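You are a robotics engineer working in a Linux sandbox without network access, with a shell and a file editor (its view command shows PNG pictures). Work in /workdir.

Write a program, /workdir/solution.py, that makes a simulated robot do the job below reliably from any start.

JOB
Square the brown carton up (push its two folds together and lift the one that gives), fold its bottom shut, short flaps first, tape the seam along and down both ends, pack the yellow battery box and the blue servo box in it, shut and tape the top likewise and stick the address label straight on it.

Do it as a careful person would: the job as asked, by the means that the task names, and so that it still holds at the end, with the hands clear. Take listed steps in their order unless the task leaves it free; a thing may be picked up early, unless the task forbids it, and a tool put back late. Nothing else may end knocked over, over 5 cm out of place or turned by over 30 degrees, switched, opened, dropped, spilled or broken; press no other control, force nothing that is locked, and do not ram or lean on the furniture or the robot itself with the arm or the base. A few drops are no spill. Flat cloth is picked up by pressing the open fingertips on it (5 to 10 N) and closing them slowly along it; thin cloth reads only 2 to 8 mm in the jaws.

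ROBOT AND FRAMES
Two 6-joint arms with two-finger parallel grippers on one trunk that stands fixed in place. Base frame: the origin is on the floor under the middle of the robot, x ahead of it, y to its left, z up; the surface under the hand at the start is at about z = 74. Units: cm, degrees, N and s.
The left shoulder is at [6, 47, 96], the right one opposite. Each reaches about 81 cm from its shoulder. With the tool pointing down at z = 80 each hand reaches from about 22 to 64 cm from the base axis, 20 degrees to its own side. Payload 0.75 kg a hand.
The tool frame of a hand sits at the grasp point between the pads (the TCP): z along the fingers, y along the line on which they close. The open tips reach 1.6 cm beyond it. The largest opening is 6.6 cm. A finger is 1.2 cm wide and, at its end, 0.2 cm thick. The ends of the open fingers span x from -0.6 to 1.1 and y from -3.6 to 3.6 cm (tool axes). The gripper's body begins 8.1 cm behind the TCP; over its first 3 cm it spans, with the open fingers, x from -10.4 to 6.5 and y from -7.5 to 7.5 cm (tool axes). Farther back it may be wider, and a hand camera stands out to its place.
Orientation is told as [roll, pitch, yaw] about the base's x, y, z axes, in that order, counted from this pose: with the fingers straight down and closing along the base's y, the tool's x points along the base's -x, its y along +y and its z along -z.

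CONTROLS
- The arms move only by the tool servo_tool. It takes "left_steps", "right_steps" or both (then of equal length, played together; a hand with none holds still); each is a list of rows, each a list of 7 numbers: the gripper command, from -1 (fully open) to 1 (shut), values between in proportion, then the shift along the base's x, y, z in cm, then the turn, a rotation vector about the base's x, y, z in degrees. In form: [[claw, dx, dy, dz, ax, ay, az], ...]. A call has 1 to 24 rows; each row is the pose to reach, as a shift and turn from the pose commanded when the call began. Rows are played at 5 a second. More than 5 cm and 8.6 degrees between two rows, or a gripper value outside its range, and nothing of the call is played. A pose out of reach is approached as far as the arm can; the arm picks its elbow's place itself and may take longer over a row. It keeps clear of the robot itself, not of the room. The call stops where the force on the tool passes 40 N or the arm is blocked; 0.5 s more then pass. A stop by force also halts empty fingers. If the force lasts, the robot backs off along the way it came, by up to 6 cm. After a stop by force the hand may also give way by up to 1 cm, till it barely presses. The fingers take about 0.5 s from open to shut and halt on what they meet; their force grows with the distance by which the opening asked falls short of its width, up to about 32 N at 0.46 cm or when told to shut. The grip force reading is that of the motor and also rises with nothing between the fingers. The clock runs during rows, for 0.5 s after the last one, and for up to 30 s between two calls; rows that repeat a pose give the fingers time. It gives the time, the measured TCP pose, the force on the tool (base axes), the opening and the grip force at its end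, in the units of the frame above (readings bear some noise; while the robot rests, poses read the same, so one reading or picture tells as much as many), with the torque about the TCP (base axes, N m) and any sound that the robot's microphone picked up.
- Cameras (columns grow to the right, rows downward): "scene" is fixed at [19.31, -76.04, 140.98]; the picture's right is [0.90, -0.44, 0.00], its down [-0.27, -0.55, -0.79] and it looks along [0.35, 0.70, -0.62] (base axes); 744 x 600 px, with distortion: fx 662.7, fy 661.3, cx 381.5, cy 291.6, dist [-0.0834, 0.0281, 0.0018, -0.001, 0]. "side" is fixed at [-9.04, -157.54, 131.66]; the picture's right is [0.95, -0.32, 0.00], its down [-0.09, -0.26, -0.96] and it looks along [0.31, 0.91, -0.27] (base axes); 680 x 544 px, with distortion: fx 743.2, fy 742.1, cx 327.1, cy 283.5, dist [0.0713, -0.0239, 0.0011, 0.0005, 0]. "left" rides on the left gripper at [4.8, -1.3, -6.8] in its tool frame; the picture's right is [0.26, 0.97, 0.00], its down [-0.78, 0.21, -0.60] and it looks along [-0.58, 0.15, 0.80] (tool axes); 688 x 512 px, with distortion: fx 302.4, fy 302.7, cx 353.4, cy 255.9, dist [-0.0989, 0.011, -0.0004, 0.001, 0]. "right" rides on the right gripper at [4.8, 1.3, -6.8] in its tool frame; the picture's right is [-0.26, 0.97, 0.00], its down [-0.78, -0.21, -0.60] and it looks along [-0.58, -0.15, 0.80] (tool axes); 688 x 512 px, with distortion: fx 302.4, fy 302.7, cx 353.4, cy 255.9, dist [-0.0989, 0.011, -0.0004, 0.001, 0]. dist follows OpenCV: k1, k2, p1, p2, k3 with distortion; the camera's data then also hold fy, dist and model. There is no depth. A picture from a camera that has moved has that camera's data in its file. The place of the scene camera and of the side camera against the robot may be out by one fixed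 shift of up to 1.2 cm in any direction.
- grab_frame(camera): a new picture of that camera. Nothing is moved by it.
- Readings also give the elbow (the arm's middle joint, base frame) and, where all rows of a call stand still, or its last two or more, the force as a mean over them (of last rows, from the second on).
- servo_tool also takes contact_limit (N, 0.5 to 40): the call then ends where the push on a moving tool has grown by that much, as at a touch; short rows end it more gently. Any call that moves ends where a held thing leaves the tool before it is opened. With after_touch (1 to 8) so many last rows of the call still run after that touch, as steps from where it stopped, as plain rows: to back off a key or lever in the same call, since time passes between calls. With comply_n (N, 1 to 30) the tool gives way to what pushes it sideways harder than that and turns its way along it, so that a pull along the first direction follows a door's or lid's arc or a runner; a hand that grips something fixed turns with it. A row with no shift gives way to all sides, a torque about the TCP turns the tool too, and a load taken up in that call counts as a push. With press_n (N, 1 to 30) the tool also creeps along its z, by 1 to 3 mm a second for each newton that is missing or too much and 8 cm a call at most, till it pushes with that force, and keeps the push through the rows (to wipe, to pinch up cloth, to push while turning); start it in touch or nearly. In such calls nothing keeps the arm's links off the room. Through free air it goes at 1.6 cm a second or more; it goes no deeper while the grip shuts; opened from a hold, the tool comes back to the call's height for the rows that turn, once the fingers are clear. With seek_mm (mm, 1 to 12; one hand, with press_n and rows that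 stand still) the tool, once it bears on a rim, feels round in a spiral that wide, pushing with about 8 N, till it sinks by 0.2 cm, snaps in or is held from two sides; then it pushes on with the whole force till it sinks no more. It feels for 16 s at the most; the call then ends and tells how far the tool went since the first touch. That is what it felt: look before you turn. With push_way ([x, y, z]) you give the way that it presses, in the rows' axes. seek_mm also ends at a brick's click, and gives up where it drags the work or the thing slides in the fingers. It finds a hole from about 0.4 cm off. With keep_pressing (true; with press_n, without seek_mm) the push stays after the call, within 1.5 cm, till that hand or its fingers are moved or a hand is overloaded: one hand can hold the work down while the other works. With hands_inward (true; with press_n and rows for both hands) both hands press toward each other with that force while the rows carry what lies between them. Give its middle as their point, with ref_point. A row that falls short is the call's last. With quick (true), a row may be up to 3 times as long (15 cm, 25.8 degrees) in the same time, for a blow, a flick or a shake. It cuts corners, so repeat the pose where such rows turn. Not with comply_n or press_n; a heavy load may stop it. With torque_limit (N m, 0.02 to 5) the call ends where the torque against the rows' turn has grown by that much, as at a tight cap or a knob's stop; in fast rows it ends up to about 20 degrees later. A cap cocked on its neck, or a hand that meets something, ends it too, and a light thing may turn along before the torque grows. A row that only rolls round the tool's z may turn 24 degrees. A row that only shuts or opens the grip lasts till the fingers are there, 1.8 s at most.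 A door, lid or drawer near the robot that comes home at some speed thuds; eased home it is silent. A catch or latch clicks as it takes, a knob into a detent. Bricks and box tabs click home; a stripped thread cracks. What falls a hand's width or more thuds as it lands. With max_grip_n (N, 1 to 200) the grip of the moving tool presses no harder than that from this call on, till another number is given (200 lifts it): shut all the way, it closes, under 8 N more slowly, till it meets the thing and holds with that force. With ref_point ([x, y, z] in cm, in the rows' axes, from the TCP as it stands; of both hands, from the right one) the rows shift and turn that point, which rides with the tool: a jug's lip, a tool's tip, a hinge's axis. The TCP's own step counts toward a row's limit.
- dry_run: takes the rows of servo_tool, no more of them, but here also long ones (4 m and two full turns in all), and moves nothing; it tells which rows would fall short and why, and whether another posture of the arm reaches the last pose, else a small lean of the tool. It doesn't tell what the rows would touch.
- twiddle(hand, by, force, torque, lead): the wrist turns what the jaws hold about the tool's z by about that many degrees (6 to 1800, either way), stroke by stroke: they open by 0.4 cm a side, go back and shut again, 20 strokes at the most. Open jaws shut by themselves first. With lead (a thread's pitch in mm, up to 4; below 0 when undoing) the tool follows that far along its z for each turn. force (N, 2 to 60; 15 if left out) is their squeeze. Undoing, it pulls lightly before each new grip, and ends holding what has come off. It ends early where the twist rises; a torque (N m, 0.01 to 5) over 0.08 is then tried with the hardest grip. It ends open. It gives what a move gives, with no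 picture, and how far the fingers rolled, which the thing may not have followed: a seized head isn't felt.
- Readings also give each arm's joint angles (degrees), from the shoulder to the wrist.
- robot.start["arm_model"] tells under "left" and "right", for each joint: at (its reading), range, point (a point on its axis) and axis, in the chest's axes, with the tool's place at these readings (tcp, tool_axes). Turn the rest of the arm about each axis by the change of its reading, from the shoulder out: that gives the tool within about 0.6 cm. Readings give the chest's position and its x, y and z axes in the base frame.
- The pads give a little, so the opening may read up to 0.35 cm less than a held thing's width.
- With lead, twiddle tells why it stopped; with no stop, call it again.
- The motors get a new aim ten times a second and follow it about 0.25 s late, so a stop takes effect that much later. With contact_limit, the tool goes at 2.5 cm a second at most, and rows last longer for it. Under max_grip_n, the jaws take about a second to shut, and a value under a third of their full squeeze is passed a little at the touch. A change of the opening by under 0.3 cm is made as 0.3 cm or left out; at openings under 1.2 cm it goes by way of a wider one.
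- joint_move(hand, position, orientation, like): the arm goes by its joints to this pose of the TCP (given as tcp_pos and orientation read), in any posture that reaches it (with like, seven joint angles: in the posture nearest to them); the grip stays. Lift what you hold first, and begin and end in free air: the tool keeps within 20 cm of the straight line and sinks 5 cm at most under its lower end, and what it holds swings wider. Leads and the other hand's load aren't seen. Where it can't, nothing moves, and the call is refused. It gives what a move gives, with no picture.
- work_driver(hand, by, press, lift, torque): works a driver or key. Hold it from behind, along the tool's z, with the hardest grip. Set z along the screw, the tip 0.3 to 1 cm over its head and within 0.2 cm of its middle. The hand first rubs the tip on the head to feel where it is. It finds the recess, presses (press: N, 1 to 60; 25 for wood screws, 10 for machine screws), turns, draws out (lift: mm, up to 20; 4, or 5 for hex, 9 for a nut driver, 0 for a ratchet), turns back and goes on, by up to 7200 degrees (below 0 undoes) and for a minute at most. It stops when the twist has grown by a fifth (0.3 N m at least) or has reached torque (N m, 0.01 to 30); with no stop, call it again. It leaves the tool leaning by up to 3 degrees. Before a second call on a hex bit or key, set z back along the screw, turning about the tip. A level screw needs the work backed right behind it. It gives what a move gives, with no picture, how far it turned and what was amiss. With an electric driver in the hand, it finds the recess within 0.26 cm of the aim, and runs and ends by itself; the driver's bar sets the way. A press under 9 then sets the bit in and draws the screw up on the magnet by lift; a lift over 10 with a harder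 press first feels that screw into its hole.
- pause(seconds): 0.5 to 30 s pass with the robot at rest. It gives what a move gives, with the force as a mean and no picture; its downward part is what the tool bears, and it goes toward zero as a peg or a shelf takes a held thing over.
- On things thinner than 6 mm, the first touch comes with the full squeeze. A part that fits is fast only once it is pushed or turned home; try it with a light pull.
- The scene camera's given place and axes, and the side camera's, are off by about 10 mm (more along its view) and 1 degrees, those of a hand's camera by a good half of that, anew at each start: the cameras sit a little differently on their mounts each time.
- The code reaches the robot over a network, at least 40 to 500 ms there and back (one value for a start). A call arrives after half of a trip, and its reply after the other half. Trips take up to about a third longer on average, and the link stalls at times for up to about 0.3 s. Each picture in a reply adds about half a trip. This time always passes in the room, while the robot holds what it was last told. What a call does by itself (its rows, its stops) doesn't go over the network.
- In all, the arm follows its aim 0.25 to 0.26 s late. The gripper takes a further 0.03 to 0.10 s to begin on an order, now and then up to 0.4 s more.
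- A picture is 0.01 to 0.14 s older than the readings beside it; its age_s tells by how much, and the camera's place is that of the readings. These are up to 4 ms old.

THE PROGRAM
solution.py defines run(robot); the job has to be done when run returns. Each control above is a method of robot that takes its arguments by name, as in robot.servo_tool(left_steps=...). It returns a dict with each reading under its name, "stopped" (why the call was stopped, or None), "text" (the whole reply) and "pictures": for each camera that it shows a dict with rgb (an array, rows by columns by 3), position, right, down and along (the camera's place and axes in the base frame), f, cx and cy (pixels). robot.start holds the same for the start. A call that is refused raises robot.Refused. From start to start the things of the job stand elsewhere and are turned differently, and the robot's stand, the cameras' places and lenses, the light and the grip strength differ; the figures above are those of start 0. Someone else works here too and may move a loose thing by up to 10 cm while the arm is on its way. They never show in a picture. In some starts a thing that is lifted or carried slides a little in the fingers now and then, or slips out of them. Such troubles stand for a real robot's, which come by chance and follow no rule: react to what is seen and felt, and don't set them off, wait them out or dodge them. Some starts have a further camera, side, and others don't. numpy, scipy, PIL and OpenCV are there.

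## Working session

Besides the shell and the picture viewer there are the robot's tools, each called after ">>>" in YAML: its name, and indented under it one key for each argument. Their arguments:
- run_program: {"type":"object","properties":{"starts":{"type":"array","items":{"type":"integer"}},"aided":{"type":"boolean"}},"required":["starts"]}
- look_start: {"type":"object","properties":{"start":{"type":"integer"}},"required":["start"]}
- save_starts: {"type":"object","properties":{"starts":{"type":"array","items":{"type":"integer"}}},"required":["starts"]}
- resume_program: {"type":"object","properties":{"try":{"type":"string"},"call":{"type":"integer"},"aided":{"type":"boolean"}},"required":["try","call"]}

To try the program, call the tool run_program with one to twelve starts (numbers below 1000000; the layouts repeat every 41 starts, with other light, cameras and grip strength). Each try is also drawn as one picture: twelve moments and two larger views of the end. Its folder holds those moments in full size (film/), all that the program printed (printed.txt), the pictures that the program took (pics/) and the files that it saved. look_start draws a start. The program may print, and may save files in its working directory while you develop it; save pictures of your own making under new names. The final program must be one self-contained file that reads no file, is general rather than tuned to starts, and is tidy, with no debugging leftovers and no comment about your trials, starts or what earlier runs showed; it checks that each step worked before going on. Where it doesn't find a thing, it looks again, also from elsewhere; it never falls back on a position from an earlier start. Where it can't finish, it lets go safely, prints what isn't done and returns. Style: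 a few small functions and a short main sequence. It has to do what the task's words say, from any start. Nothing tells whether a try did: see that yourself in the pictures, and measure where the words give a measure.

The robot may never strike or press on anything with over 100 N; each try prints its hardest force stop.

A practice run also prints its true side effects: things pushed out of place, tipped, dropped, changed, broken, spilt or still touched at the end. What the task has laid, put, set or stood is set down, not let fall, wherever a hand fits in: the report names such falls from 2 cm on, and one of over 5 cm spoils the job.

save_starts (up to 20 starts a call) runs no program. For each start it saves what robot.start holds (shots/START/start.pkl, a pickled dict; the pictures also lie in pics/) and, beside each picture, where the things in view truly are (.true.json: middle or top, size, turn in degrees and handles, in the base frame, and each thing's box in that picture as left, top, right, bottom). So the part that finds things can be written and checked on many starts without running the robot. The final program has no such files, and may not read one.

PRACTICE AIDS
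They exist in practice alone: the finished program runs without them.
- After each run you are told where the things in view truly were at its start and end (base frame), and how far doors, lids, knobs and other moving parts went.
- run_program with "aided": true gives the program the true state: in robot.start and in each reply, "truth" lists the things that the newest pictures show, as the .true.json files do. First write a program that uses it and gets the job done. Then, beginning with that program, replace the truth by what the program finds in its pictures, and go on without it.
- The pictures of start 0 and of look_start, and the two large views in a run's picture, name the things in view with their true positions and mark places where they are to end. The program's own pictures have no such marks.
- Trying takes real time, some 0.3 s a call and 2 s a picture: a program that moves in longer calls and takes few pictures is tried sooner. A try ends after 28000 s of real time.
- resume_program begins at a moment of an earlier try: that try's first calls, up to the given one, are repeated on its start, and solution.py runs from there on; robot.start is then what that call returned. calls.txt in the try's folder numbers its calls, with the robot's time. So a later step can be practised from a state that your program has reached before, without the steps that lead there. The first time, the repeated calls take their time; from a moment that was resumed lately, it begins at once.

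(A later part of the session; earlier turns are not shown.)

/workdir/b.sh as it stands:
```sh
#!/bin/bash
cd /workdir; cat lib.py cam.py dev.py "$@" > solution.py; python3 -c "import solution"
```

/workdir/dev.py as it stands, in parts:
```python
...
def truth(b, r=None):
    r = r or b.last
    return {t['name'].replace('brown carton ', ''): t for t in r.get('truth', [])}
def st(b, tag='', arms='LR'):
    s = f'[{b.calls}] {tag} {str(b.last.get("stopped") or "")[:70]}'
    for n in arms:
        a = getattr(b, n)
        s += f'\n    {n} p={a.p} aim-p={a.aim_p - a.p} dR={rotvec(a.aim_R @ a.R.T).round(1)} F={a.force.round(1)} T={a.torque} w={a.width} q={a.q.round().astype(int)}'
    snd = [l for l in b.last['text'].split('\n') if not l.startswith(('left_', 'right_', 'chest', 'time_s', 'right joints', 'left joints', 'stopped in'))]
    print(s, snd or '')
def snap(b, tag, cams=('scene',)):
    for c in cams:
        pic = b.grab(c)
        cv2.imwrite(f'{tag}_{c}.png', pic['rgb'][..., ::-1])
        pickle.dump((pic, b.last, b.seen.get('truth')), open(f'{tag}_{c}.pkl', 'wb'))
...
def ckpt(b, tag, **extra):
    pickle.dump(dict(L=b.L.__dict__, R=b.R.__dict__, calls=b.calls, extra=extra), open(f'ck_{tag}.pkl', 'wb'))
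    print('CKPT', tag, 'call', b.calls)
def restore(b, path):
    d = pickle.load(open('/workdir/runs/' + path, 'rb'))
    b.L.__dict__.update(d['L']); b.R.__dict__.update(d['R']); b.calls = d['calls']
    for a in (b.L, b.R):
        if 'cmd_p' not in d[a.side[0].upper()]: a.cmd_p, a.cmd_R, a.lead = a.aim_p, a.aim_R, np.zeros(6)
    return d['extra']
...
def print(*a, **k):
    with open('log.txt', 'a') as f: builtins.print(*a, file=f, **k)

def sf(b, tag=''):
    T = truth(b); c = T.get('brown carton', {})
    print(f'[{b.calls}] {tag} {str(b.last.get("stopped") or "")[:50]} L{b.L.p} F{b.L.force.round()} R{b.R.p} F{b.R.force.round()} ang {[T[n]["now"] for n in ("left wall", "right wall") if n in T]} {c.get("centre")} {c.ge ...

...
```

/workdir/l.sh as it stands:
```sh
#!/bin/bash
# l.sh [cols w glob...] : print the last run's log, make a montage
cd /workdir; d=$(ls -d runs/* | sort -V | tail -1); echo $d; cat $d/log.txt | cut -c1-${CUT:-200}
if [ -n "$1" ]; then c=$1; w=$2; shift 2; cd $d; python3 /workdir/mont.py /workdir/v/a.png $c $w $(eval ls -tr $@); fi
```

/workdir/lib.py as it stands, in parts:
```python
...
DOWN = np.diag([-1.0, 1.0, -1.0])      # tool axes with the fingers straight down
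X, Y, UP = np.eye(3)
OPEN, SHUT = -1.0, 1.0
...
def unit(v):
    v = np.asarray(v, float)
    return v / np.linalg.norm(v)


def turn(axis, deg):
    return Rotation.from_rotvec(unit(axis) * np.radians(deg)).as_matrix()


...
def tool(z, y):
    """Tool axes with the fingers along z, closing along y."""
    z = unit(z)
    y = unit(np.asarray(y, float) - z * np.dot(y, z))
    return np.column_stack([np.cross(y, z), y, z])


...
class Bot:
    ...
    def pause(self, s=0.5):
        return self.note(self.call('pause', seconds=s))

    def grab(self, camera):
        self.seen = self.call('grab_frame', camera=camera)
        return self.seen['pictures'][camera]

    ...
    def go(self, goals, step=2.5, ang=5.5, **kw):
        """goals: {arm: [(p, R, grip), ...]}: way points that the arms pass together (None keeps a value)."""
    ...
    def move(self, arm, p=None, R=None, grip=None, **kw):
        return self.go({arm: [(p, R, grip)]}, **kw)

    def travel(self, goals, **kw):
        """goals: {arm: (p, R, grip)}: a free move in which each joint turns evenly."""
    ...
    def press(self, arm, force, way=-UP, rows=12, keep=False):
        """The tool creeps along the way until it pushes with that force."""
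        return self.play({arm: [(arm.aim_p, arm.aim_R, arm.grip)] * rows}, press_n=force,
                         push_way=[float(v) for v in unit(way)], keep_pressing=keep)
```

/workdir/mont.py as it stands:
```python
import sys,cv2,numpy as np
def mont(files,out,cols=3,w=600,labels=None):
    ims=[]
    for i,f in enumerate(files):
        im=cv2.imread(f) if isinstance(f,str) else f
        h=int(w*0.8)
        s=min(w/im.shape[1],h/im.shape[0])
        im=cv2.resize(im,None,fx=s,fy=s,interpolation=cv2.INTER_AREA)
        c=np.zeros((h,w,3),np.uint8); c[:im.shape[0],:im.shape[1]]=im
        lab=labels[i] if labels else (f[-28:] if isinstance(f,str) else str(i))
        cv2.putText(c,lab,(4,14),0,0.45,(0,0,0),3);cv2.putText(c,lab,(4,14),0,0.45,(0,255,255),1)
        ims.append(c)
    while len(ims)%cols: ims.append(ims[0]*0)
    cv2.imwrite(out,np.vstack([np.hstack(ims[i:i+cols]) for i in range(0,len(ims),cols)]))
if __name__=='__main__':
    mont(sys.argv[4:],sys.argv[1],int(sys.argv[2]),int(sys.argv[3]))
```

```bash
cd /workdir; cat > e.py <<'EOF'
def run(robot):
    b = Bot(robot); L, R = b.L, b.R
    x = restore(b, '038_start13/ck_b.pkl'); c, u, zl, zr = x['c'], x['u'], x['zl'], x['zr']; h = np.cross(UP, u); b.grab('scene')
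    def P(a, d, z): return c + a * u + d * h + z * UP
    def pose(tip, Rm): return tip - 1.6 * Rm[:, 2], Rm
    RL = tool(-UP + 0.8 * u, h); RR = tool(-UP - 0.2 * u, -h)
    def at(th, s, pre): t = np.radians(th); return pose(P(10.4 + s - pre + 14 * np.cos(t), -1, zr - 0.9 + 14 * np.sin(t)), RR)
    def rel():
        b.go({R: [at(th, 6, 0) for th in (90, 80, 70, 60, 50, 40, 30)]}, step=1); sf(b, 'rel'); b.pause(5); sf(b, 'rel5')
    def sq():
        b.go({R: [at(th, 6, 2) for th in (40, 50, 60, 70, 80, 90, 100, 105)]}, step=1); sf(b, 'sq')
    b.pause(30); sf(b, 'wait30')
    sq(); rel()
    sq()
    for i in range(4): b.pause(30)
    sf(b, 'held120'); rel()
    for i in range(3): b.pause(30); sf(b, 'wait')
EOF
./b.sh e.py
```

```text
(no output)
```

>>> resume_program:
  try: "038_start13"
  call: 109
  aided: true

```text
start 13: the program ran to its end; ended at 545 s after 15 calls; force stops 0; side effects: parcel left is still touched; parcel back bottom is still touched; picture: runs/039_start13/film.png
truly, at the start (base frame, cm): brown carton middle [37.1, 2.3, 74.2], turned -90.0 degrees; yellow battery box middle [39.3, 23.6, 75.7], turned -106.0 degrees; brown carton inside top [33.2, 2.3, 81.3], turned -90.0 degrees; blue servo box middle [30.3, 22.1, 75.4], turned 24.0 degrees; address label middle [51.9, 19.0, 81.5], turned -102.0 degrees; brown carton back bottom flap middle [29.0, -11.7, 75.1], turned to 0.0 degrees (shut 90.0, open 0.0); brown carton back wall middle [37.1, -11.7, 75.1], turned to 178.0 degrees (shut 90.0, open 0.0); brown carton right bottom flap middle [29.4, -14.7, 74.4], turned to -0.0 degrees (shut 90.0, open 0.0); brown carton front bottom flap middle [29.0, 2.3, 74.2], turned to 0.0 degrees (shut 90.0, open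 0.0); brown carton left bottom flap middle [29.4, 5.3, 74.8], turned to 0.0 degrees (shut 90.0, open 0.0); brown carton right wall middle [37.2, -14.8, 74.4], turned to 2.0 degrees (shut 90.0, open 0.0); brown carton left wall middle [37.1, 5.3, 74.8], turned to 2.0 degrees (shut 90.0, open 0.0); brown carton back top flap middle [45.3, -11.7, 75.1], turned to 0.0 degrees (shut 90.0, open 0.0); brown carton right top flap middle [44.9, -14.7, 74.4], turned to -0.0 degrees (shut 90.0, open 0.0); brown carton front top flap middle [45.3, 2.3, 74.2], turned to 0.0 degrees (shut 90.0, open 0.0); brown carton left top flap middle [44.9, 5.3, 74.8], turned to 0.0 degrees (shut 90.0, open 0.0)
truly, at the end (base frame, cm): brown carton middle [46.6, -8.7, 74.2], turned -81.0 degrees; yellow battery box middle [39.3, 23.6, 75.7], turned -106.0 degrees; blue servo box middle [30.3, 22.1, 75.4], turned 24.0 degrees; address label middle [51.9, 19.0, 81.5], turned -102.0 degrees; brown carton left wall middle [44.7, 2.9, 81.2], turned to 102.7 degrees (shut 90.0, open 0.0); brown carton left bottom flap middle [37.0, 1.6, 81.1], turned to 0.3 degrees (shut 90.0, open 0.0); brown carton left top flap middle [52.3, 4.1, 81.3], turned to 0.0 degrees (shut 90.0, open 0.0); brown carton front bottom flap middle [38.6, -10.0, 74.2], turned to 0.6 degrees (shut 90.0, open 0.0); brown carton right wall middle [48.0, -17.2, 81.3], turned to 102.7 degrees (shut 90.0, open 0.0); brown carton right bottom flap middle [40.3, -18.4, 81.2], turned to 1.5 degrees (shut 90.0, open 0.0); brown carton back wall middle [46.0, -5.7, 88.2], turned to 77.3 degrees (shut 90.0, open 0.0); brown carton right top flap middle [55.6, -15.9, 81.3], turned to 1.2 degrees (shut 90.0, open 0.0); brown carton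 front top flap middle [54.7, -7.4, 74.3], turned to 0.6 degrees (shut 90.0, open 0.0); brown carton back bottom flap middle [38.4, -6.9, 89.9], turned to -28.7 degrees (shut 90.0, open 0.0); red tape gun middle [43.0, -47.7, 76.9], turned -1.0 degrees; brown carton back top flap middle [54.0, -4.3, 88.4], turned to -1.0 degrees (shut 90.0, open 0.0)
truly, parts that move: brown carton back bottom flap turns from 90 (shut) to 0 (open) degrees: 0 at the start, -32.2 to 0 on the way, -28.7 at the end; brown carton back wall turns from 90 (shut) to 0 (open) degrees: 178 at the start, 65 to 178 on the way, 77.3 at the end; brown carton right bottom flap turns from 90 (shut) to 0 (open) degrees: -0 at the start, -0 to 1.5 on the way, 1.5 at the end; brown carton front bottom flap turns from 90 (shut) to 0 (open) degrees: 0 at the start, 0 to 0.6 on the way, 0.6 at the end; brown carton left bottom flap turns from 90 (shut) to 0 (open) degrees: 0 at the start, 0 to 0.3 on the way, 0.3 at the end; brown carton right wall turns from 90 (shut) to 0 (open) degrees: 2 at the start, 2 to 115 on the way, 102.7 at the end; brown carton left wall turns from 90 (shut) to 0 (open) degrees: 2 at the start, 2 to 115 on the way, 102.7 at the end; brown carton back top flap turns from 90 (shut) to 0 (open) degrees: 0 at the start, -1.2 to 0 on the way, -1 at the end
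```

```bash
cd /workdir; ./l.sh
```

```text
runs/039_start13
[111] wait30  L[42.68  2.9  76.74] F[-1.  6.  7.] R[ 48.82 -30.72  81.2 ] F[-1. -0.  1.] ang [63.8, 63.8] [46.7, -8.4, 74.2] -79.0 tilt 0
[112] sq  L[42.68  2.93 76.71] F[-3. 10.  4.] R[ 47.03 -15.21  88.47] F[ -9. -21.   6.] ang [112.0, 112.0] [46.8, -9.3, 74.3] -80.0 tilt 1
[113] rel  L[42.67  2.9  76.73] F[-1.  6.  7.] R[ 49.11 -30.43  81.77] F[2. 1. 3.] ang [102.6, 102.6] [46.7, -8.6, 74.3] -80.0 tilt 0
[114] rel5  L[42.67  2.88 76.73] F[-1.  5.  6.] R[ 49.01 -30.51  81.53] F[1. 0. 2.] ang [102.5, 102.5] [46.6, -8.7, 74.3] -80.0 tilt 0
[115] sq  L[42.75  2.93 76.71] F[-4. 11.  4.] R[ 47.14 -15.11  88.52] F[ -9. -22.   6.] ang [112.2, 112.2] [46.9, -9.3, 74.3] -80.0 tilt 1
[119] held120  L[42.77  3.04 76.66] F[-4. 10.  5.] R[ 47.34 -14.97  88.36] F[  3. -15.   7.] ang [115.0, 115.0] [47.2, -9.7, 74.4] -79.0 tilt 1
[120] rel  L[42.76  2.95 76.73] F[-0.  6.  6.] R[ 49.11 -30.46  81.78] F[2. 0. 3.] ang [102.8, 102.8] [46.8, -8.6, 74.2] -80.0 tilt 0
[121] rel5  L[42.75  2.94 76.73] F[-0.  6.  6.] R[ 49.03 -30.55  81.57] F[1. 0. 3.] ang [102.8, 102.8] [46.8, -8.6, 74.2] -80.0 tilt 0
[122] wait  L[42.74  2.87 76.75] F[0. 4. 5.] R[ 48.9  -30.61  81.21] F[-1. -0.  2.] ang [102.7, 102.7] [46.7, -8.7, 74.2] -80.0 tilt 1
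[123] wait  L[42.74  2.86 76.75] F[0. 4. 5.] R[ 48.87 -30.61  81.08] F[-1. -0.  1.] ang [102.7, 102.7] [46.7, -8.7, 74.2] -81.0 tilt 1
[124] wait  L[42.74  2.86 76.75] F[0. 4. 5.] R[ 48.83 -30.63  81.  ] F[-0. -0.  0.] ang [102.7, 102.7] [46.6, -8.7, 74.2] -81.0 tilt 1
```

View /workdir/runs/039_start13/film.png

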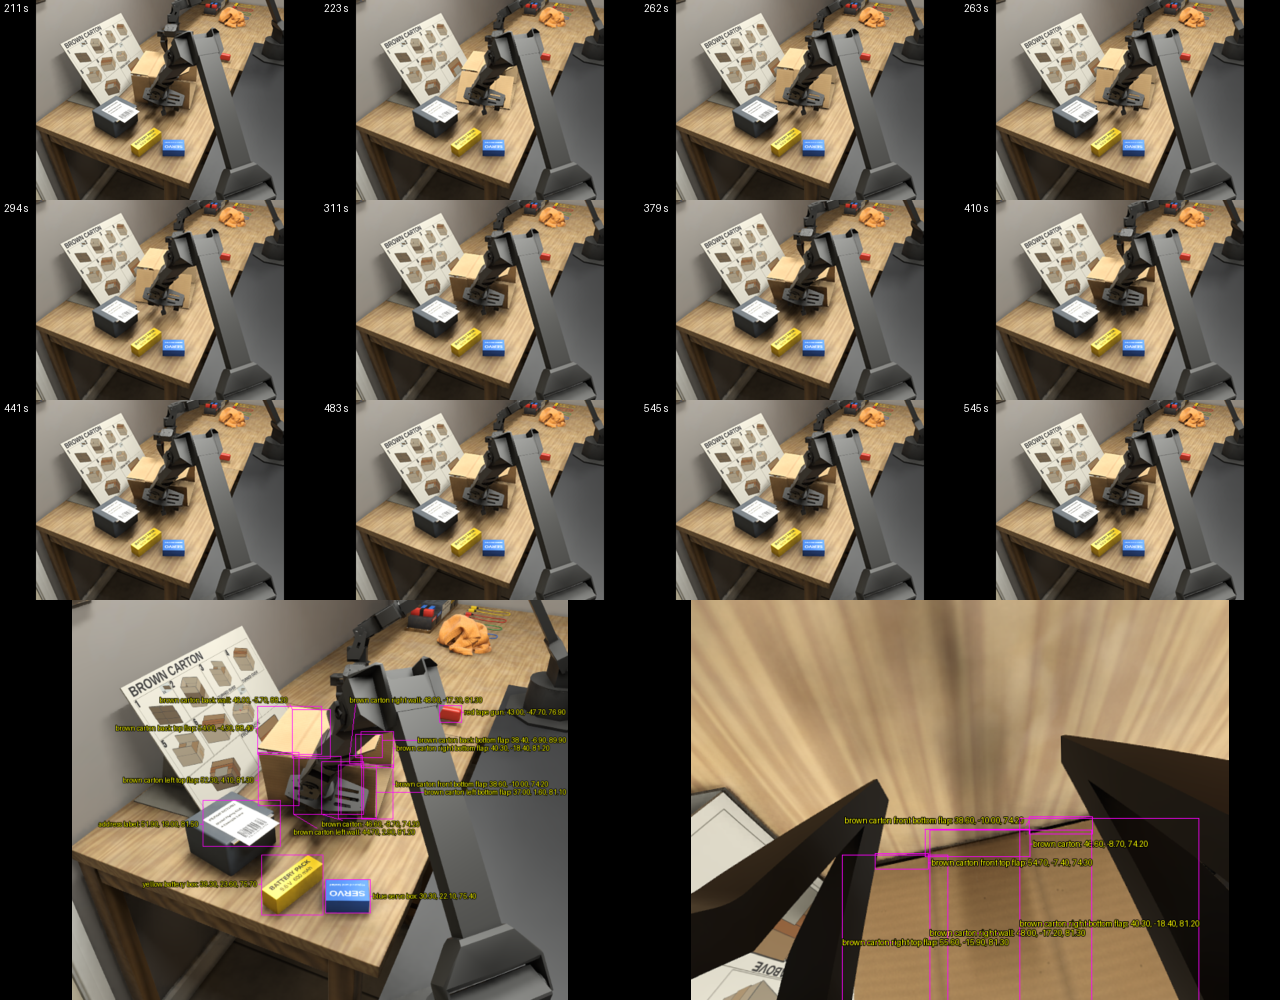

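```bash
cd /workdir; cat > e.py <<'EOF'
def run(robot):
    b = Bot(robot); L, R = b.L, b.R
    x = restore(b, '038_start13/ck_b.pkl'); c, u, zl, zr = x['c'], x['u'], x['zl'], x['zr']; h = np.cross(UP, u); b.grab('scene')
    def P(a, d, z): return c + a * u + d * h + z * UP
    def pose(tip, Rm): return tip - 1.6 * Rm[:, 2], Rm
    RL = tool(-UP + 0.8 * u, h); RR = tool(-UP - 0.2 * u, -h)
    def at(th, s, pre): t = np.radians(th); return pose(P(10.4 + s - pre + 14 * np.cos(t), -1, zr - 0.9 + 14 * np.sin(t)), RR)
    l0 = L.aim_p.copy()
    def rel():
        b.go({R: [at(th, 6, 0) for th in (80, 70, 60, 50, 40, 30)]}, step=1); sf(b, 'rel')
        b.move(L, l0 - 5 * u + 0.5 * UP); sf(b, 'L away'); b.move(L, l0, step=1)
    def sq(m):
        b.go({R: [at(th, 6, 2) for th in range(40, m + 1, 10)]}, step=1); sf(b, 'sq')
    b.move(L, l0 - 5 * u + 0.5 * UP); sf(b, 'L away'); b.move(L, l0, step=1)
    sq(90); rel()
    sq(90); rel()
    sq(90); b.pause(30); b.pause(30); sf(b, 'held'); rel()
    sq(100); rel()
    snap(b, 'a', ['side'])
EOF
./b.sh e.py
```

```text
(no output)
```

>>> resume_program:
  try: "038_start13"
  call: 109
  aided: true

```text
start 13: the program ran to its end; ended at 384 s after 22 calls; force stops 0; side effects: none; picture: runs/040_start13/film.png
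truly, at the start (base frame, cm): brown carton middle [37.1, 2.3, 74.2], turned -90.0 degrees; yellow battery box middle [39.3, 23.6, 75.7], turned -106.0 degrees; brown carton inside top [33.2, 2.3, 81.3], turned -90.0 degrees; blue servo box middle [30.3, 22.1, 75.4], turned 24.0 degrees; address label middle [51.9, 19.0, 81.5], turned -102.0 degrees; brown carton back bottom flap middle [29.0, -11.7, 75.1], turned to 0.0 degrees (shut 90.0, open 0.0); brown carton back wall middle [37.1, -11.7, 75.1], turned to 178.0 degrees (shut 90.0, open 0.0); brown carton right bottom flap middle [29.4, -14.7, 74.4], turned to -0.0 degrees (shut 90.0, open 0.0); brown carton front bottom flap middle [29.0, 2.3, 74.2], turned to 0.0 degrees (shut 90.0, open 0.0); brown carton left bottom flap middle [29.4, 5.3, 74.8], turned to 0.0 degrees (shut 90.0, open 0.0); brown carton right wall middle [37.2, -14.8, 74.4], turned to 2.0 degrees (shut 90.0, open 0.0); brown carton left wall middle [37.1, 5.3, 74.8], turned to 2.0 degrees (shut 90.0, open 0.0); brown carton back top flap middle [45.3, -11.7, 75.1], turned to 0.0 degrees (shut 90.0, open 0.0); brown carton right top flap middle [44.9, -14.7, 74.4], turned to -0.0 degrees (shut 90.0, open 0.0); brown carton front top flap middle [45.3, 2.3, 74.2], turned to 0.0 degrees (shut 90.0, open 0.0); brown carton left top flap middle [44.9, 5.3, 74.8], turned to 0.0 degrees (shut 90.0, open 0.0)
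truly, at the end (base frame, cm): brown carton middle [46.4, -8.6, 74.2], turned -79.0 degrees; yellow battery box middle [39.3, 23.6, 75.7], turned -106.0 degrees; brown carton inside top [42.6, -9.3, 81.3], turned -79.0 degrees; blue servo box middle [30.3, 22.1, 75.4], turned 24.0 degrees; address label middle [51.9, 19.0, 81.5], turned -102.0 degrees; brown carton left wall middle [45.1, -1.6, 80.7], turned to 63.9 degrees (shut 90.0, open 0.0); brown carton left bottom flap middle [37.5, -3.1, 80.7], turned to 0.3 degrees (shut 90.0, open 0.0); brown carton right wall middle [48.9, -21.6, 80.6], turned to 63.9 degrees (shut 90.0, open 0.0); brown carton right bottom flap middle [41.3, -23.0, 80.6], turned to 1.4 degrees (shut 90.0, open 0.0); brown carton left top flap middle [52.7, -0.2, 80.7], turned to 0.0 degrees (shut 90.0, open 0.0); brown carton right top flap middle [56.5, -20.1, 80.6], turned to 1.2 degrees (shut 90.0, open 0.0); brown carton front bottom flap middle [38.5, -10.1, 74.2], turned to 0.3 degrees (shut 90.0, open 0.0); brown carton front top flap middle [54.4, -7.1, 74.2], turned to 0.6 degrees (shut 90.0, open 0.0); brown carton back wall middle [47.6, -14.6, 87.1], turned to 116.1 degrees (shut 90.0, open 0.0); red tape gun middle [43.0, -47.7, 76.9], turned -1.0 degrees; brown carton back bottom flap middle [39.9, -16.1, 88.7], turned to -26.0 degrees (shut 90.0, open 0.0)
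truly, parts that move: brown carton back bottom flap turns from 90 (shut) to 0 (open) degrees: 0 at the start, -30.2 to 0 on the way, -26 at the end; brown carton back wall turns from 90 (shut) to 0 (open) degrees: 178 at the start, 68.2 to 178 on the way, 116.1 at the end; brown carton right bottom flap turns from 90 (shut) to 0 (open) degrees: -0 at the start, -0 to 1.6 on the way, 1.4 at the end; brown carton front bottom flap turns from 90 (shut) to 0 (open) degrees: 0 at the start, 0 to 0.3 on the way, 0.3 at the end; brown carton left bottom flap turns from 90 (shut) to 0 (open) degrees: 0 at the start, 0 to 0.3 on the way, 0.3 at the end; brown carton right wall turns from 90 (shut) to 0 (open) degrees: 2 at the start, 2 to 111.8 on the way, 63.9 at the end; brown carton left wall turns from 90 (shut) to 0 (open) degrees: 2 at the start, 2 to 111.8 on the way, 63.9 at the end; brown carton back top flap turns from 90 (shut) to 0 (open) degrees: 0 at the start, -1.1 to 0 on the way, -1.1 at the end
```

```bash
cd /workdir; ./l.sh
```

```text
runs/040_start13
[111] L away  L[41.26  7.92 76.94] F[ 6. -6. -6.] R[ 48.98 -30.67  81.51] F[-0. -0.  2.] ang [63.8, 63.8] [46.7, -8.4, 74.2] -79.0 tilt 0
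[113] sq  L[42.42  2.77 76.74] F[-3.  5.  3.] R[ 46.56 -16.68  88.69] F[-9. -8. -1.] ang [102.7, 102.7] [46.7, -8.7, 74.3] -79.0 tilt 1
[114] rel  L[42.43  2.65 76.75] F[-2.  3.  4.] R[ 49.11 -30.51  81.79] F[2. 1. 4.] ang [102.3, 102.3] [46.6, -8.9, 74.3] -80.0 tilt 1
[115] L away  L[41.17  7.84 76.96] F[ 6. -6. -6.] R[ 49.08 -30.53  81.74] F[2. 1. 2.] ang [63.9, 63.9] [46.3, -8.2, 74.2] -80.0 tilt 0
[117] sq  L[42.52  2.7  76.76] F[-6.  7.  6.] R[ 46.54 -16.61  88.71] F[-9. -7. -1.] ang [100.9, 100.9] [46.4, -8.9, 75.0] -79.0 tilt 5
[118] rel  L[42.53  2.65 76.76] F[-4.  5.  6.] R[ 49.18 -30.49  81.85] F[3. 2. 2.] ang [59.3, 59.3] [46.5, -8.8, 74.2] -79.0 tilt 0
[119] L away  L[41.25  8.04 77.04] F[ 6. -5. -6.] R[ 49.15 -30.52  81.78] F[2. 1. 3.] ang [59.3, 59.3] [46.5, -8.8, 74.2] -79.0 tilt 0
[121] sq  L[42.42  2.84 76.76] F[-7.  8.  6.] R[ 46.49 -16.66  88.79] F[-8. -7. -1.] ang [99.8, 99.8] [46.5, -8.7, 75.0] -79.0 tilt 5
[123] held  L[42.51  2.81 76.74] F[-2.  5.  7.] R[ 46.52 -16.49  88.48] F[-1. -2.  1.] ang [102.7, 102.7] [46.6, -8.8, 74.6] -79.0 tilt 2
[124] rel  L[42.5   2.8  76.75] F[-2.  5.  8.] R[ 49.19 -30.38  81.78] F[2. 1. 3.] ang [63.8, 63.8] [46.5, -8.6, 74.2] -79.0 tilt 0
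[125] L away  L[41.24  7.84 76.73] F[ 6. -6. -6.] R[ 49.16 -30.42  81.73] F[1. 1. 3.] ang [63.8, 63.8] [46.5, -8.6, 74.2] -79.0 tilt 0
[127] sq  L[42.47  2.85 76.73] F[-5.  8.  4.] R[ 46.71 -15.3   88.61] F[ -7. -14.   2.] ang [111.8, 111.8] [46.5, -9.4, 74.3] -80.0 tilt 1
[128] rel  L[42.5   2.78 76.72] F[-3.  5.  5.] R[ 49.12 -30.46  81.74] F[2. 0. 3.] ang [63.9, 63.9] [46.4, -8.6, 74.2] -79.0 tilt 0
[129] L away  L[41.36  7.96 76.85] F[ 6. -6. -6.] R[ 49.09 -30.48  81.7 ] F[1. 0. 2.] ang [63.9, 63.9] [46.4, -8.6, 74.2] -79.0 tilt 0
```

```bash
cd /workdir
for d in runs/00[4-9]* runs/01[0-6]*; do echo $d $(ls $d | grep png | grep -v film); done; ls v; cat off.py
```

```text
runs/004_start0
runs/005_start0 g0_right.png g1_right.png g2_right.png g3_right.png g4_right.png
runs/006_start32 a_left.png a_right.png a_scene.png b_scene.png c10_scene.png c20_scene.png c35_scene.png c50_scene.png
runs/007_start13 a_left.png a_right.png a_scene.png b_scene.png c10_scene.png c20_scene.png c35_scene.png c50_scene.png
runs/008_start13 b_scene.png c10_right.png c20_right.png c35_right.png c50_right.png e_scene.png
runs/009_start13 a-15_15_-7.5_right.png a-15_15_0_right.png a0_0_-7.5_right.png a0_0_0_right.png a15_-15_0_right.png a15_15_0_right.png
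runs/010_start38 a-0.1_0.1_left.png a-0.1_0.1_right.png a-0.3_-0.1_left.png a-0.3_-0.1_right.png a-0.3_-0.4_left.png a-0.3_-0.4_right.png ab-0.1_0.1_right.png ab-0.3_-0.1_right.png ab-0.3_-0.4_right.png
runs/011_start38 ab10_left_left.png ab10_left_right.png ab10_right_left.png ab10_right_right.png ab20_left_left.png ab20_left_right.png ab20_right_left.png ab20_right_right.png
runs/012_start38 ab10_left_left.png ab10_left_right.png ab10_right_left.png ab10_right_right.png ab20_right_left.png ab20_right_right.png ab25_right_left.png ab25_right_right.png
runs/013_start13 a_right.png a_scene.png ab_right.png ab_scene.png
runs/014_start13 a0.3_side.png a0.6_side.png b_scene.png b_side.png
runs/015_start13 a0.3_right.png a0.4_right.png a0.55_right.png b_scene.png b_side.png
runs/016_start13 a_left.png b_left.png b_scene.png c_left.png c_scene.png g_right.png g_side.png
a.png
b.png
import os,json,glob,pickle,sys
exec(open('/workdir/lib.py').read()+open('/workdir/cam.py').read()+open('/workdir/dev.py').read()); print=builtins.print
def load(f):
    if f.endswith('.pkl'): return View(pickle.load(open(f,'rb'))[0])
    d=json.load(open(f[:-4]+'.json')); d['rgb']=cv2.imread(f)[...,::-1].copy(); return View(d)
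def ortho(v,o,ax,ay,xr,yr,ppc=30,grid=True):
    xs=np.arange(xr[0],xr[1],1/ppc); ys=np.arange(yr[1],yr[0],-1/ppc)
    P=np.array(o)+xs[None,:,None]*np.array(ax)+ys[:,None,None]*np.array(ay)
    im=v.sample(P)[...,::-1].copy()
    if grid:
        g=im.copy()
        for x in range(int(np.ceil(xr[0])),int(xr[1])+1):
            u=int((x-xr[0])*ppc); cv2.line(g,(u,0),(u,im.shape[0]),(255,255,0) if x%5 else (0,255,0),1)
            if x%5==0: cv2.putText(im,str(x),(u+2,12),0,.45,(0,255,0),1)
        for y in range(int(np.ceil(yr[0])),int(yr[1])+1):
            u=int((yr[1]-y)*ppc); cv2.line(g,(0,u),(im.shape[1],u),(255,255,0) if y%5 else (0,255,0),1)
            if y%5==0: cv2.putText(im,str(y),(2,u-2),0,.45,(0,255,0),1)
        im=cv2.addWeighted(im,.75,g,.25,0)
    return im
```

```bash
cd /workdir; python3 mont.py v/a.png 2 688 runs/005_start0/g0_right.png runs/005_start0/g2_right.png runs/005_start0/g3_right.png runs/005_start0/g4_right.png
```

```text
(no output)
```

View /workdir/v/a.png

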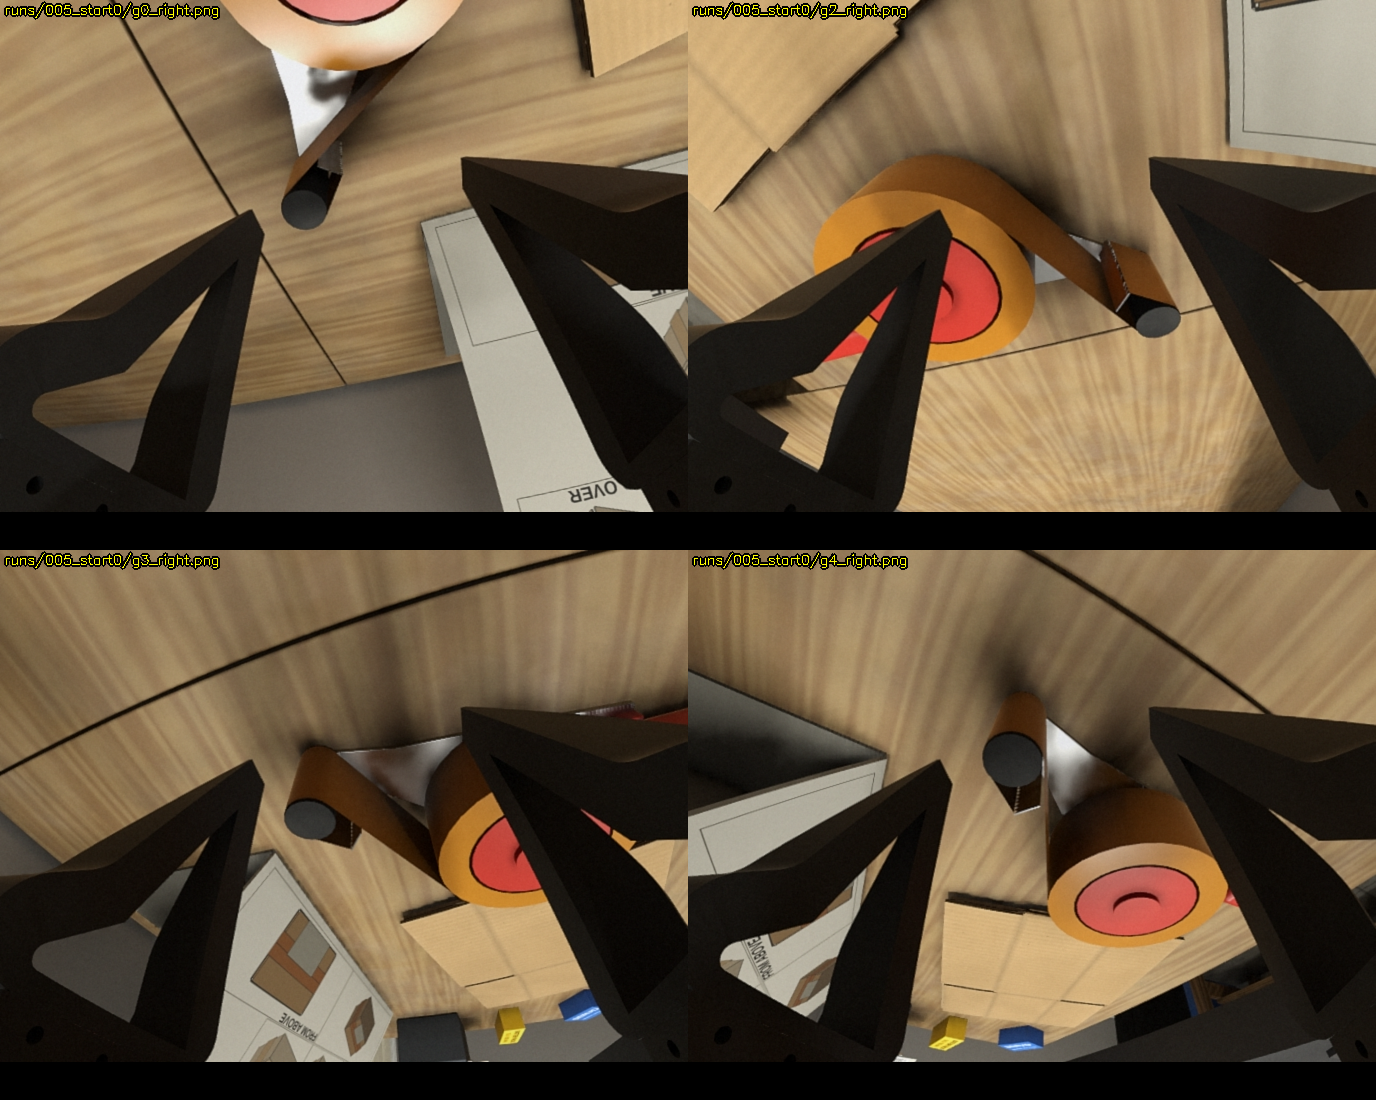

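```bash
cd /workdir
cat > e.py <<'EOF'
ROLLER = np.array([14.15, -5.05, 0])
def gun_R(psi, phi):
    s = turn(UP, psi) @ X; f = np.radians(phi)
    gx = np.cos(f) * s - np.sin(f) * UP; gy = np.sin(f) * s + np.cos(f) * UP
    return np.column_stack([gx, gy, np.cross(gx, gy)])
def gt(b, tag=''):
    t = truth(b).get('red tape gun'); print(f'[{b.calls}]', tag, b.R.p, b.R.force.round(1), b.R.torque, b.R.width, t and (t['centre'], t['yaw'], t['tilt'], t['foot_top_z']), [n for n in truth(b) if 'tape' in n and 'gun' not in n], [l for l in b.last['text'].split('\n') if 'sound' in l or 'hear' in l])
def run(robot):
    b = Bot(robot); L, R = b.L, b.R
    b.move(R, np.array([40, -44, 95.]), DOWN); b.grab('right'); b.pause(); gt(b, 'above')
    t = truth(b)['red tape gun']; g0 = np.array(t['centre']); G0 = turn(UP, t['yaw'])
    grip = np.array([-4.8, -1.7, -0.5]); GR = DOWN
    b.move(R, g0 + G0 @ grip + 8 * UP, G0 @ GR, -0.5, free=True)
    b.move(R, g0 + G0 @ grip, step=1); snap(b, 'g0', ['right']); gt(b, 'down')
    b.move(R, grip=SHUT); b.pause(1); gt(b, 'shut')
    b.move(R, R.aim_p + 15 * UP, step=1.5); snap(b, 'g1', ['right', 'scene']); b.pause(); gt(b, 'lifted')
    def at(p, psi, phi):
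        G = gun_R(psi, phi); return np.array(p, float) + G @ (grip - ROLLER), G @ GR
    b.move(R, R.aim_p + 14 * UP, step=1.5)
    b.go({R: [at([48, -25, 84], 0, 70)]}, step=1.5, ang=4, free=True); snap(b, 'g2', ['right', 'scene']); b.pause(); gt(b, 'hang'); st(b)
    b.travel({L: (np.array([38, -8, 80.]), tool(-UP + 0.9 * unit([0.4, -1, 0]), X), OPEN)})
    b.move(L, np.array([38, -8, 76.5])); b.press(L, 12, keep=True); snap(b, 'g3', ['left'])
    ckpt(b, 'a', grip=grip)
EOF
./b.sh e.py
```

```text
(no output)
```

>>> run_program:
  starts: [17]
  aided: true

```text
start 17: the program ran to its end; ended at 35 s after 22 calls; force stops 0; side effects: parcel left bottom is still touched; parcel gun is still touched; picture: runs/041_start17/film.png
truly, at the start (base frame, cm): brown carton middle [39.9, -15.4, 74.2], turned -91.0 degrees; yellow battery box middle [44.8, 9.6, 75.7], turned 43.0 degrees; brown carton inside top [36.0, -15.3, 81.3], turned -91.0 degrees; blue servo box middle [33.6, 6.8, 75.4], turned 56.0 degrees; address label middle [56.8, 4.1, 81.5], turned -107.0 degrees; brown carton back wall middle [39.7, -29.4, 75.1], turned to 178.0 degrees (shut 90.0, open 0.0); brown carton back top flap middle [47.8, -29.5, 75.1], turned to 0.0 degrees (shut 90.0, open 0.0); brown carton right wall middle [39.6, -32.4, 74.4], turned to 2.0 degrees (shut 90.0, open 0.0); brown carton right top flap middle [47.4, -32.5, 74.4], turned to -0.0 degrees (shut 90.0, open 0.0); brown carton back bottom flap middle [31.6, -29.3, 75.1], turned to 0.0 degrees (shut 90.0, open 0.0); brown carton right bottom flap middle [31.9, -32.3, 74.4], turned to -0.0 degrees (shut 90.0, open 0.0); brown carton front top flap middle [48.1, -15.5, 74.2], turned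 to 0.0 degrees (shut 90.0, open 0.0); brown carton left wall middle [40.0, -12.4, 74.8], turned to 2.0 degrees (shut 90.0, open 0.0); brown carton left top flap middle [47.7, -12.5, 74.8], turned to 0.0 degrees (shut 90.0, open 0.0); brown carton front bottom flap middle [31.8, -15.3, 74.2], turned to 0.0 degrees (shut 90.0, open 0.0); red tape gun middle [44.8, -46.2, 76.9], turned 0.0 degrees
truly, at the end (base frame, cm): brown carton middle [40.3, -16.1, 74.2], turned -91.0 degrees; yellow battery box middle [44.8, 9.6, 75.7], turned 43.0 degrees; brown carton inside top [36.3, -16.1, 81.3], turned -91.0 degrees; blue servo box middle [33.6, 6.8, 75.4], turned 56.0 degrees; address label middle [56.8, 4.1, 81.5], turned -107.0 degrees; brown carton left wall middle [40.3, -13.1, 74.8], turned to 2.0 degrees (shut 90.0, open 0.0); brown carton left bottom flap middle [32.6, -13.0, 74.8], turned to 0.3 degrees (shut 90.0, open 0.0); red tape gun middle [49.5, -23.3, 99.3], turned 62.0 degrees; brown carton front bottom flap middle [32.2, -16.0, 74.2], turned to -0.0 degrees (shut 90.0, open 0.0); brown carton left top flap middle [48.1, -13.2, 74.8], turned to 0.0 degrees (shut 90.0, open 0.0); brown carton front top flap middle [48.4, -16.3, 74.2], turned to 0.0 degrees (shut 90.0, open 0.0); brown carton back wall middle [40.1, -30.1, 75.1], turned to 178.0 degrees (shut 90.0, open 0.0); brown carton back bottom flap middle [32.0, -30.0, 75.1], turned to 0.0 degrees (shut 90.0, open 0.0); brown carton back top flap middle [48.2, -30.2, 75.1], turned to 0.0 degrees (shut 90.0, open 0.0); label feeder middle [59.3, 3.4, 77.7], turned -107.0 degrees; brown carton right wall middle [40.1, -33.2, 74.4], turned to 2.0 degrees (shut 90.0, open 0.0)
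truly, parts that move: brown carton back wall turns from 90 (shut) to 0 (open) degrees: 178 at the start, 178 to 178 on the way, 178 at the end; brown carton back top flap turns from 90 (shut) to 0 (open) degrees: 0 at the start, 0 to 0 on the way, 0 at the end; brown carton right wall turns from 90 (shut) to 0 (open) degrees: 2 at the start, 2 to 2 on the way, 2 at the end; brown carton right top flap turns from 90 (shut) to 0 (open) degrees: -0 at the start, -0 to -0 on the way, -0 at the end; brown carton back bottom flap turns from 90 (shut) to 0 (open) degrees: 0 at the start, 0 to 0 on the way, 0 at the end; brown carton right bottom flap turns from 90 (shut) to 0 (open) degrees: -0 at the start, -0 to -0 on the way, -0 at the end; brown carton front top flap turns from 90 (shut) to 0 (open) degrees: 0 at the start, 0 to 0 on the way, 0 at the end; brown carton left wall turns from 90 (shut) to 0 (open) degrees: 2 at the start, 2 to 2 on the way, 2 at the end
```

```bash
cd /workdir; ./l.sh 3 500 'g*.png'
```

```text
runs/041_start17
[3] above [ 39.68 -44.27  95.2 ] [7.5 0.9 0.3] [-0.04  0.15  0.  ] 6.61 ([44.8, -46.2, 76.9], 0.0, 0, [74.0, 79.8]) [] []
[6] down [ 39.91 -48.15  76.58] [ 1.4 -0.5  2.3] [-0.01  0.2   0.01] 4.99 ([44.8, -46.2, 76.9], 0.0, 0, [74.0, 79.8]) [] []
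[8] shut [ 39.85 -48.12  76.41] [ 2.9 -1.5  9.3] [-0.04  0.31  0.04] 2.26 ([44.8, -46.4, 76.9], 1.0, 0, [74.0, 79.8]) [] []
[12] lifted [ 40.2  -47.93  91.25] [ 0.8  0.3 -9.2] [-0.08  0.05  0.03] 2.17 ([45.2, -46.1, 89.1], 0.0, 32, [78.2, 100.0]) [] []
[18] hang [ 44.96 -24.37 101.96] [ 1.3 -0.8 -1.2] [-0.09  0.2   0.2 ] 2.17 ([49.6, -23.4, 99.5], 62.0, 121, [83.9, 115.2]) [] []
[18]  
    L p=[ 33.41  11.95 105.02] aim-p=[-0.05  0.02 -0.04] dR=[ 0.1  0.  -0. ] F=[-0.6  0.7 -0.1] T=[-0.04 -0.09 -0.03] w=6.61 q=[52 18 68  0 95 52]
    R p=[ 44.96 -24.37 101.96] aim-p=[-0.29 -0.13  0.99] dR=[ 2.5 -3.2  0.1] F=[ 1.3 -0.8 -1.2] T=[-0.09  0.2   0.2 ] w=2.17 q=[  4  20 110  91  85  33] 
CKPT a call 22
```

View /workdir/v/a.png

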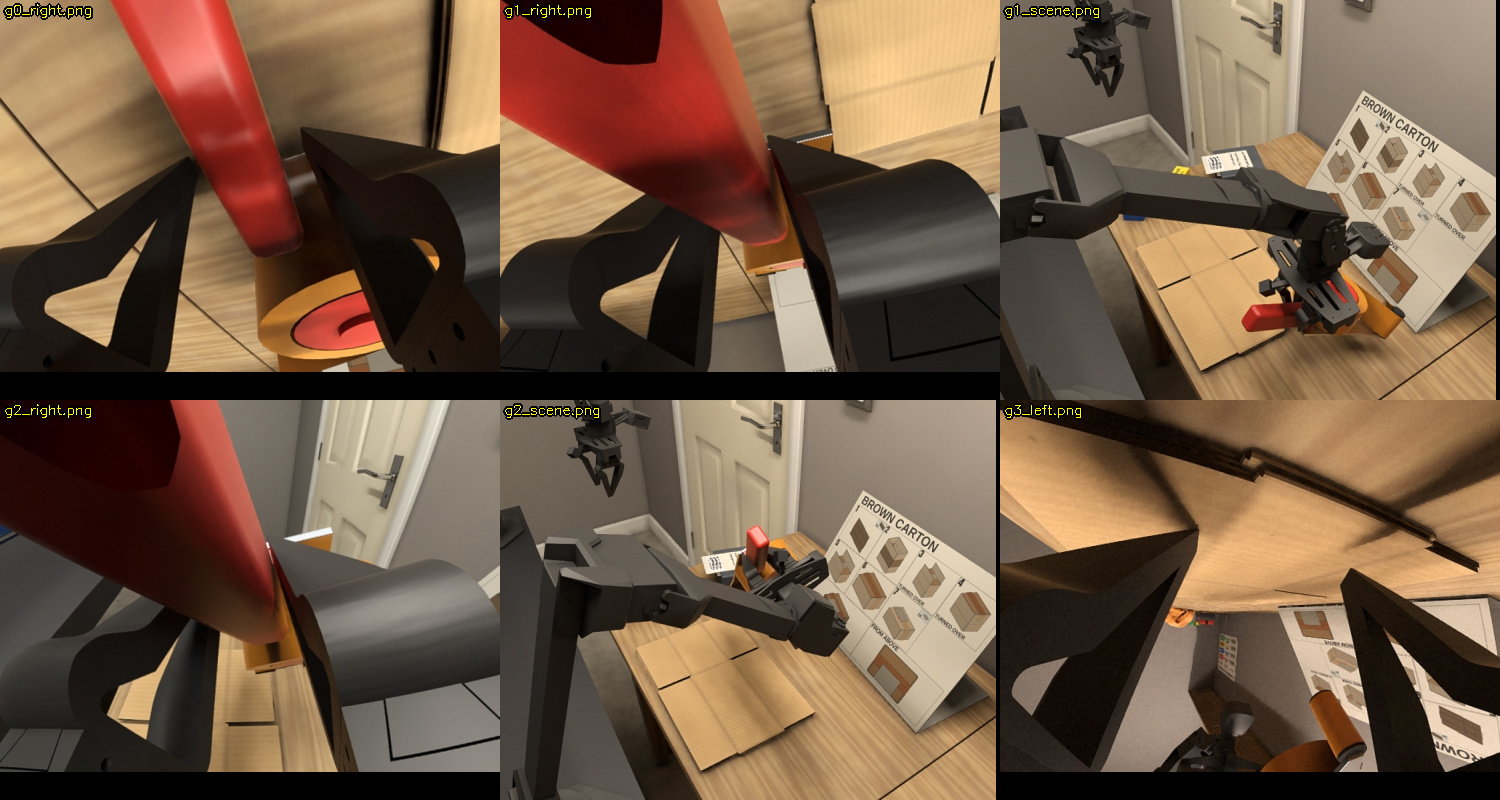

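```bash
cd /workdir; cat > gun.py <<'EOF'
ROLLER = np.array([14.15, -5.05, 0])
def gun_R(psi, phi):
    s = turn(UP, psi) @ X; f = np.radians(phi)
    gx = np.cos(f) * s - np.sin(f) * UP; gy = np.sin(f) * s + np.cos(f) * UP
    return np.column_stack([gx, gy, np.cross(gx, gy)])
def gt(b, tag=''):
    t = truth(b).get('red tape gun'); print(f'[{b.calls}]', tag, b.R.p, b.R.force.round(1), b.R.torque, b.R.width, t and (t['centre'], t['yaw'], t['tilt'], t['foot_top_z']), [(n, v) for n, v in truth(b).items() if 'tape' in n and 'gun' not in n] or '', [l for l in b.last['text'].split('\n') if 'sound' in l or 'hear' in l] or '')
EOF
cat > e.py <<'EOF'
def run(robot):
    b = Bot(robot); L, R = b.L, b.R
    restore(b, '041_start17/ck_a.pkl')
    GR = turn(Y, -32) @ DOWN; grip = np.array([-4.9, -1.7, 0]) + 0.5 * GR[:, 2]
    def at(p, psi, phi):
        G = gun_R(psi, phi); return np.array(p, float) + G @ (grip - ROLLER), G @ GR
    b.go({R: [at([50, -19, 82], 0, 70)]}, step=1.5, ang=4, free=True); snap(b, 'a', ['left', 'scene']); b.pause(); gt(b, 'hang')
    b.go({R: [at([50, -19, 77.5], 0, 70)]}, step=1); b.press(R, 5); gt(b, 'down'); snap(b, 'b', ['left'])
    G = gun_R(0, 70); p0 = R.p - G @ (grip - ROLLER); print('roller', p0)
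    for k in range(1, 6):
        b.go({R: [at(p0 - 3 * k * X - 0.4 * UP, 0, 70)]}, step=0.5); gt(b, f'pull {3*k}')
        if k in (1, 3): snap(b, f'c{k}', ['left'])
    snap(b, 'd', ['left', 'scene'])
    ckpt(b, 'a', p0=p0)
    for phi in (85, 95, 105):
        b.go({R: [at(p0 - 15 * X - 0.4 * UP, 0, phi)]}, step=0.7, ang=2); gt(b, f'tilt {phi}'); snap(b, f'e{phi}', ['left'])
    b.go({R: [at(p0 - 17 * X + 0.5 * UP, 0, 105)]}, step=0.5, ang=2); gt(b, f'off'); snap(b, 'f', ['left'])
    b.go({R: [at(p0 - 19 * X + 6 * UP, 0, 105)]}, step=0.5, ang=2); gt(b, f'up'); snap(b, 'g', ['left', 'scene'])
EOF
./b.sh gun.py e.py
```

```text
(no output)
```

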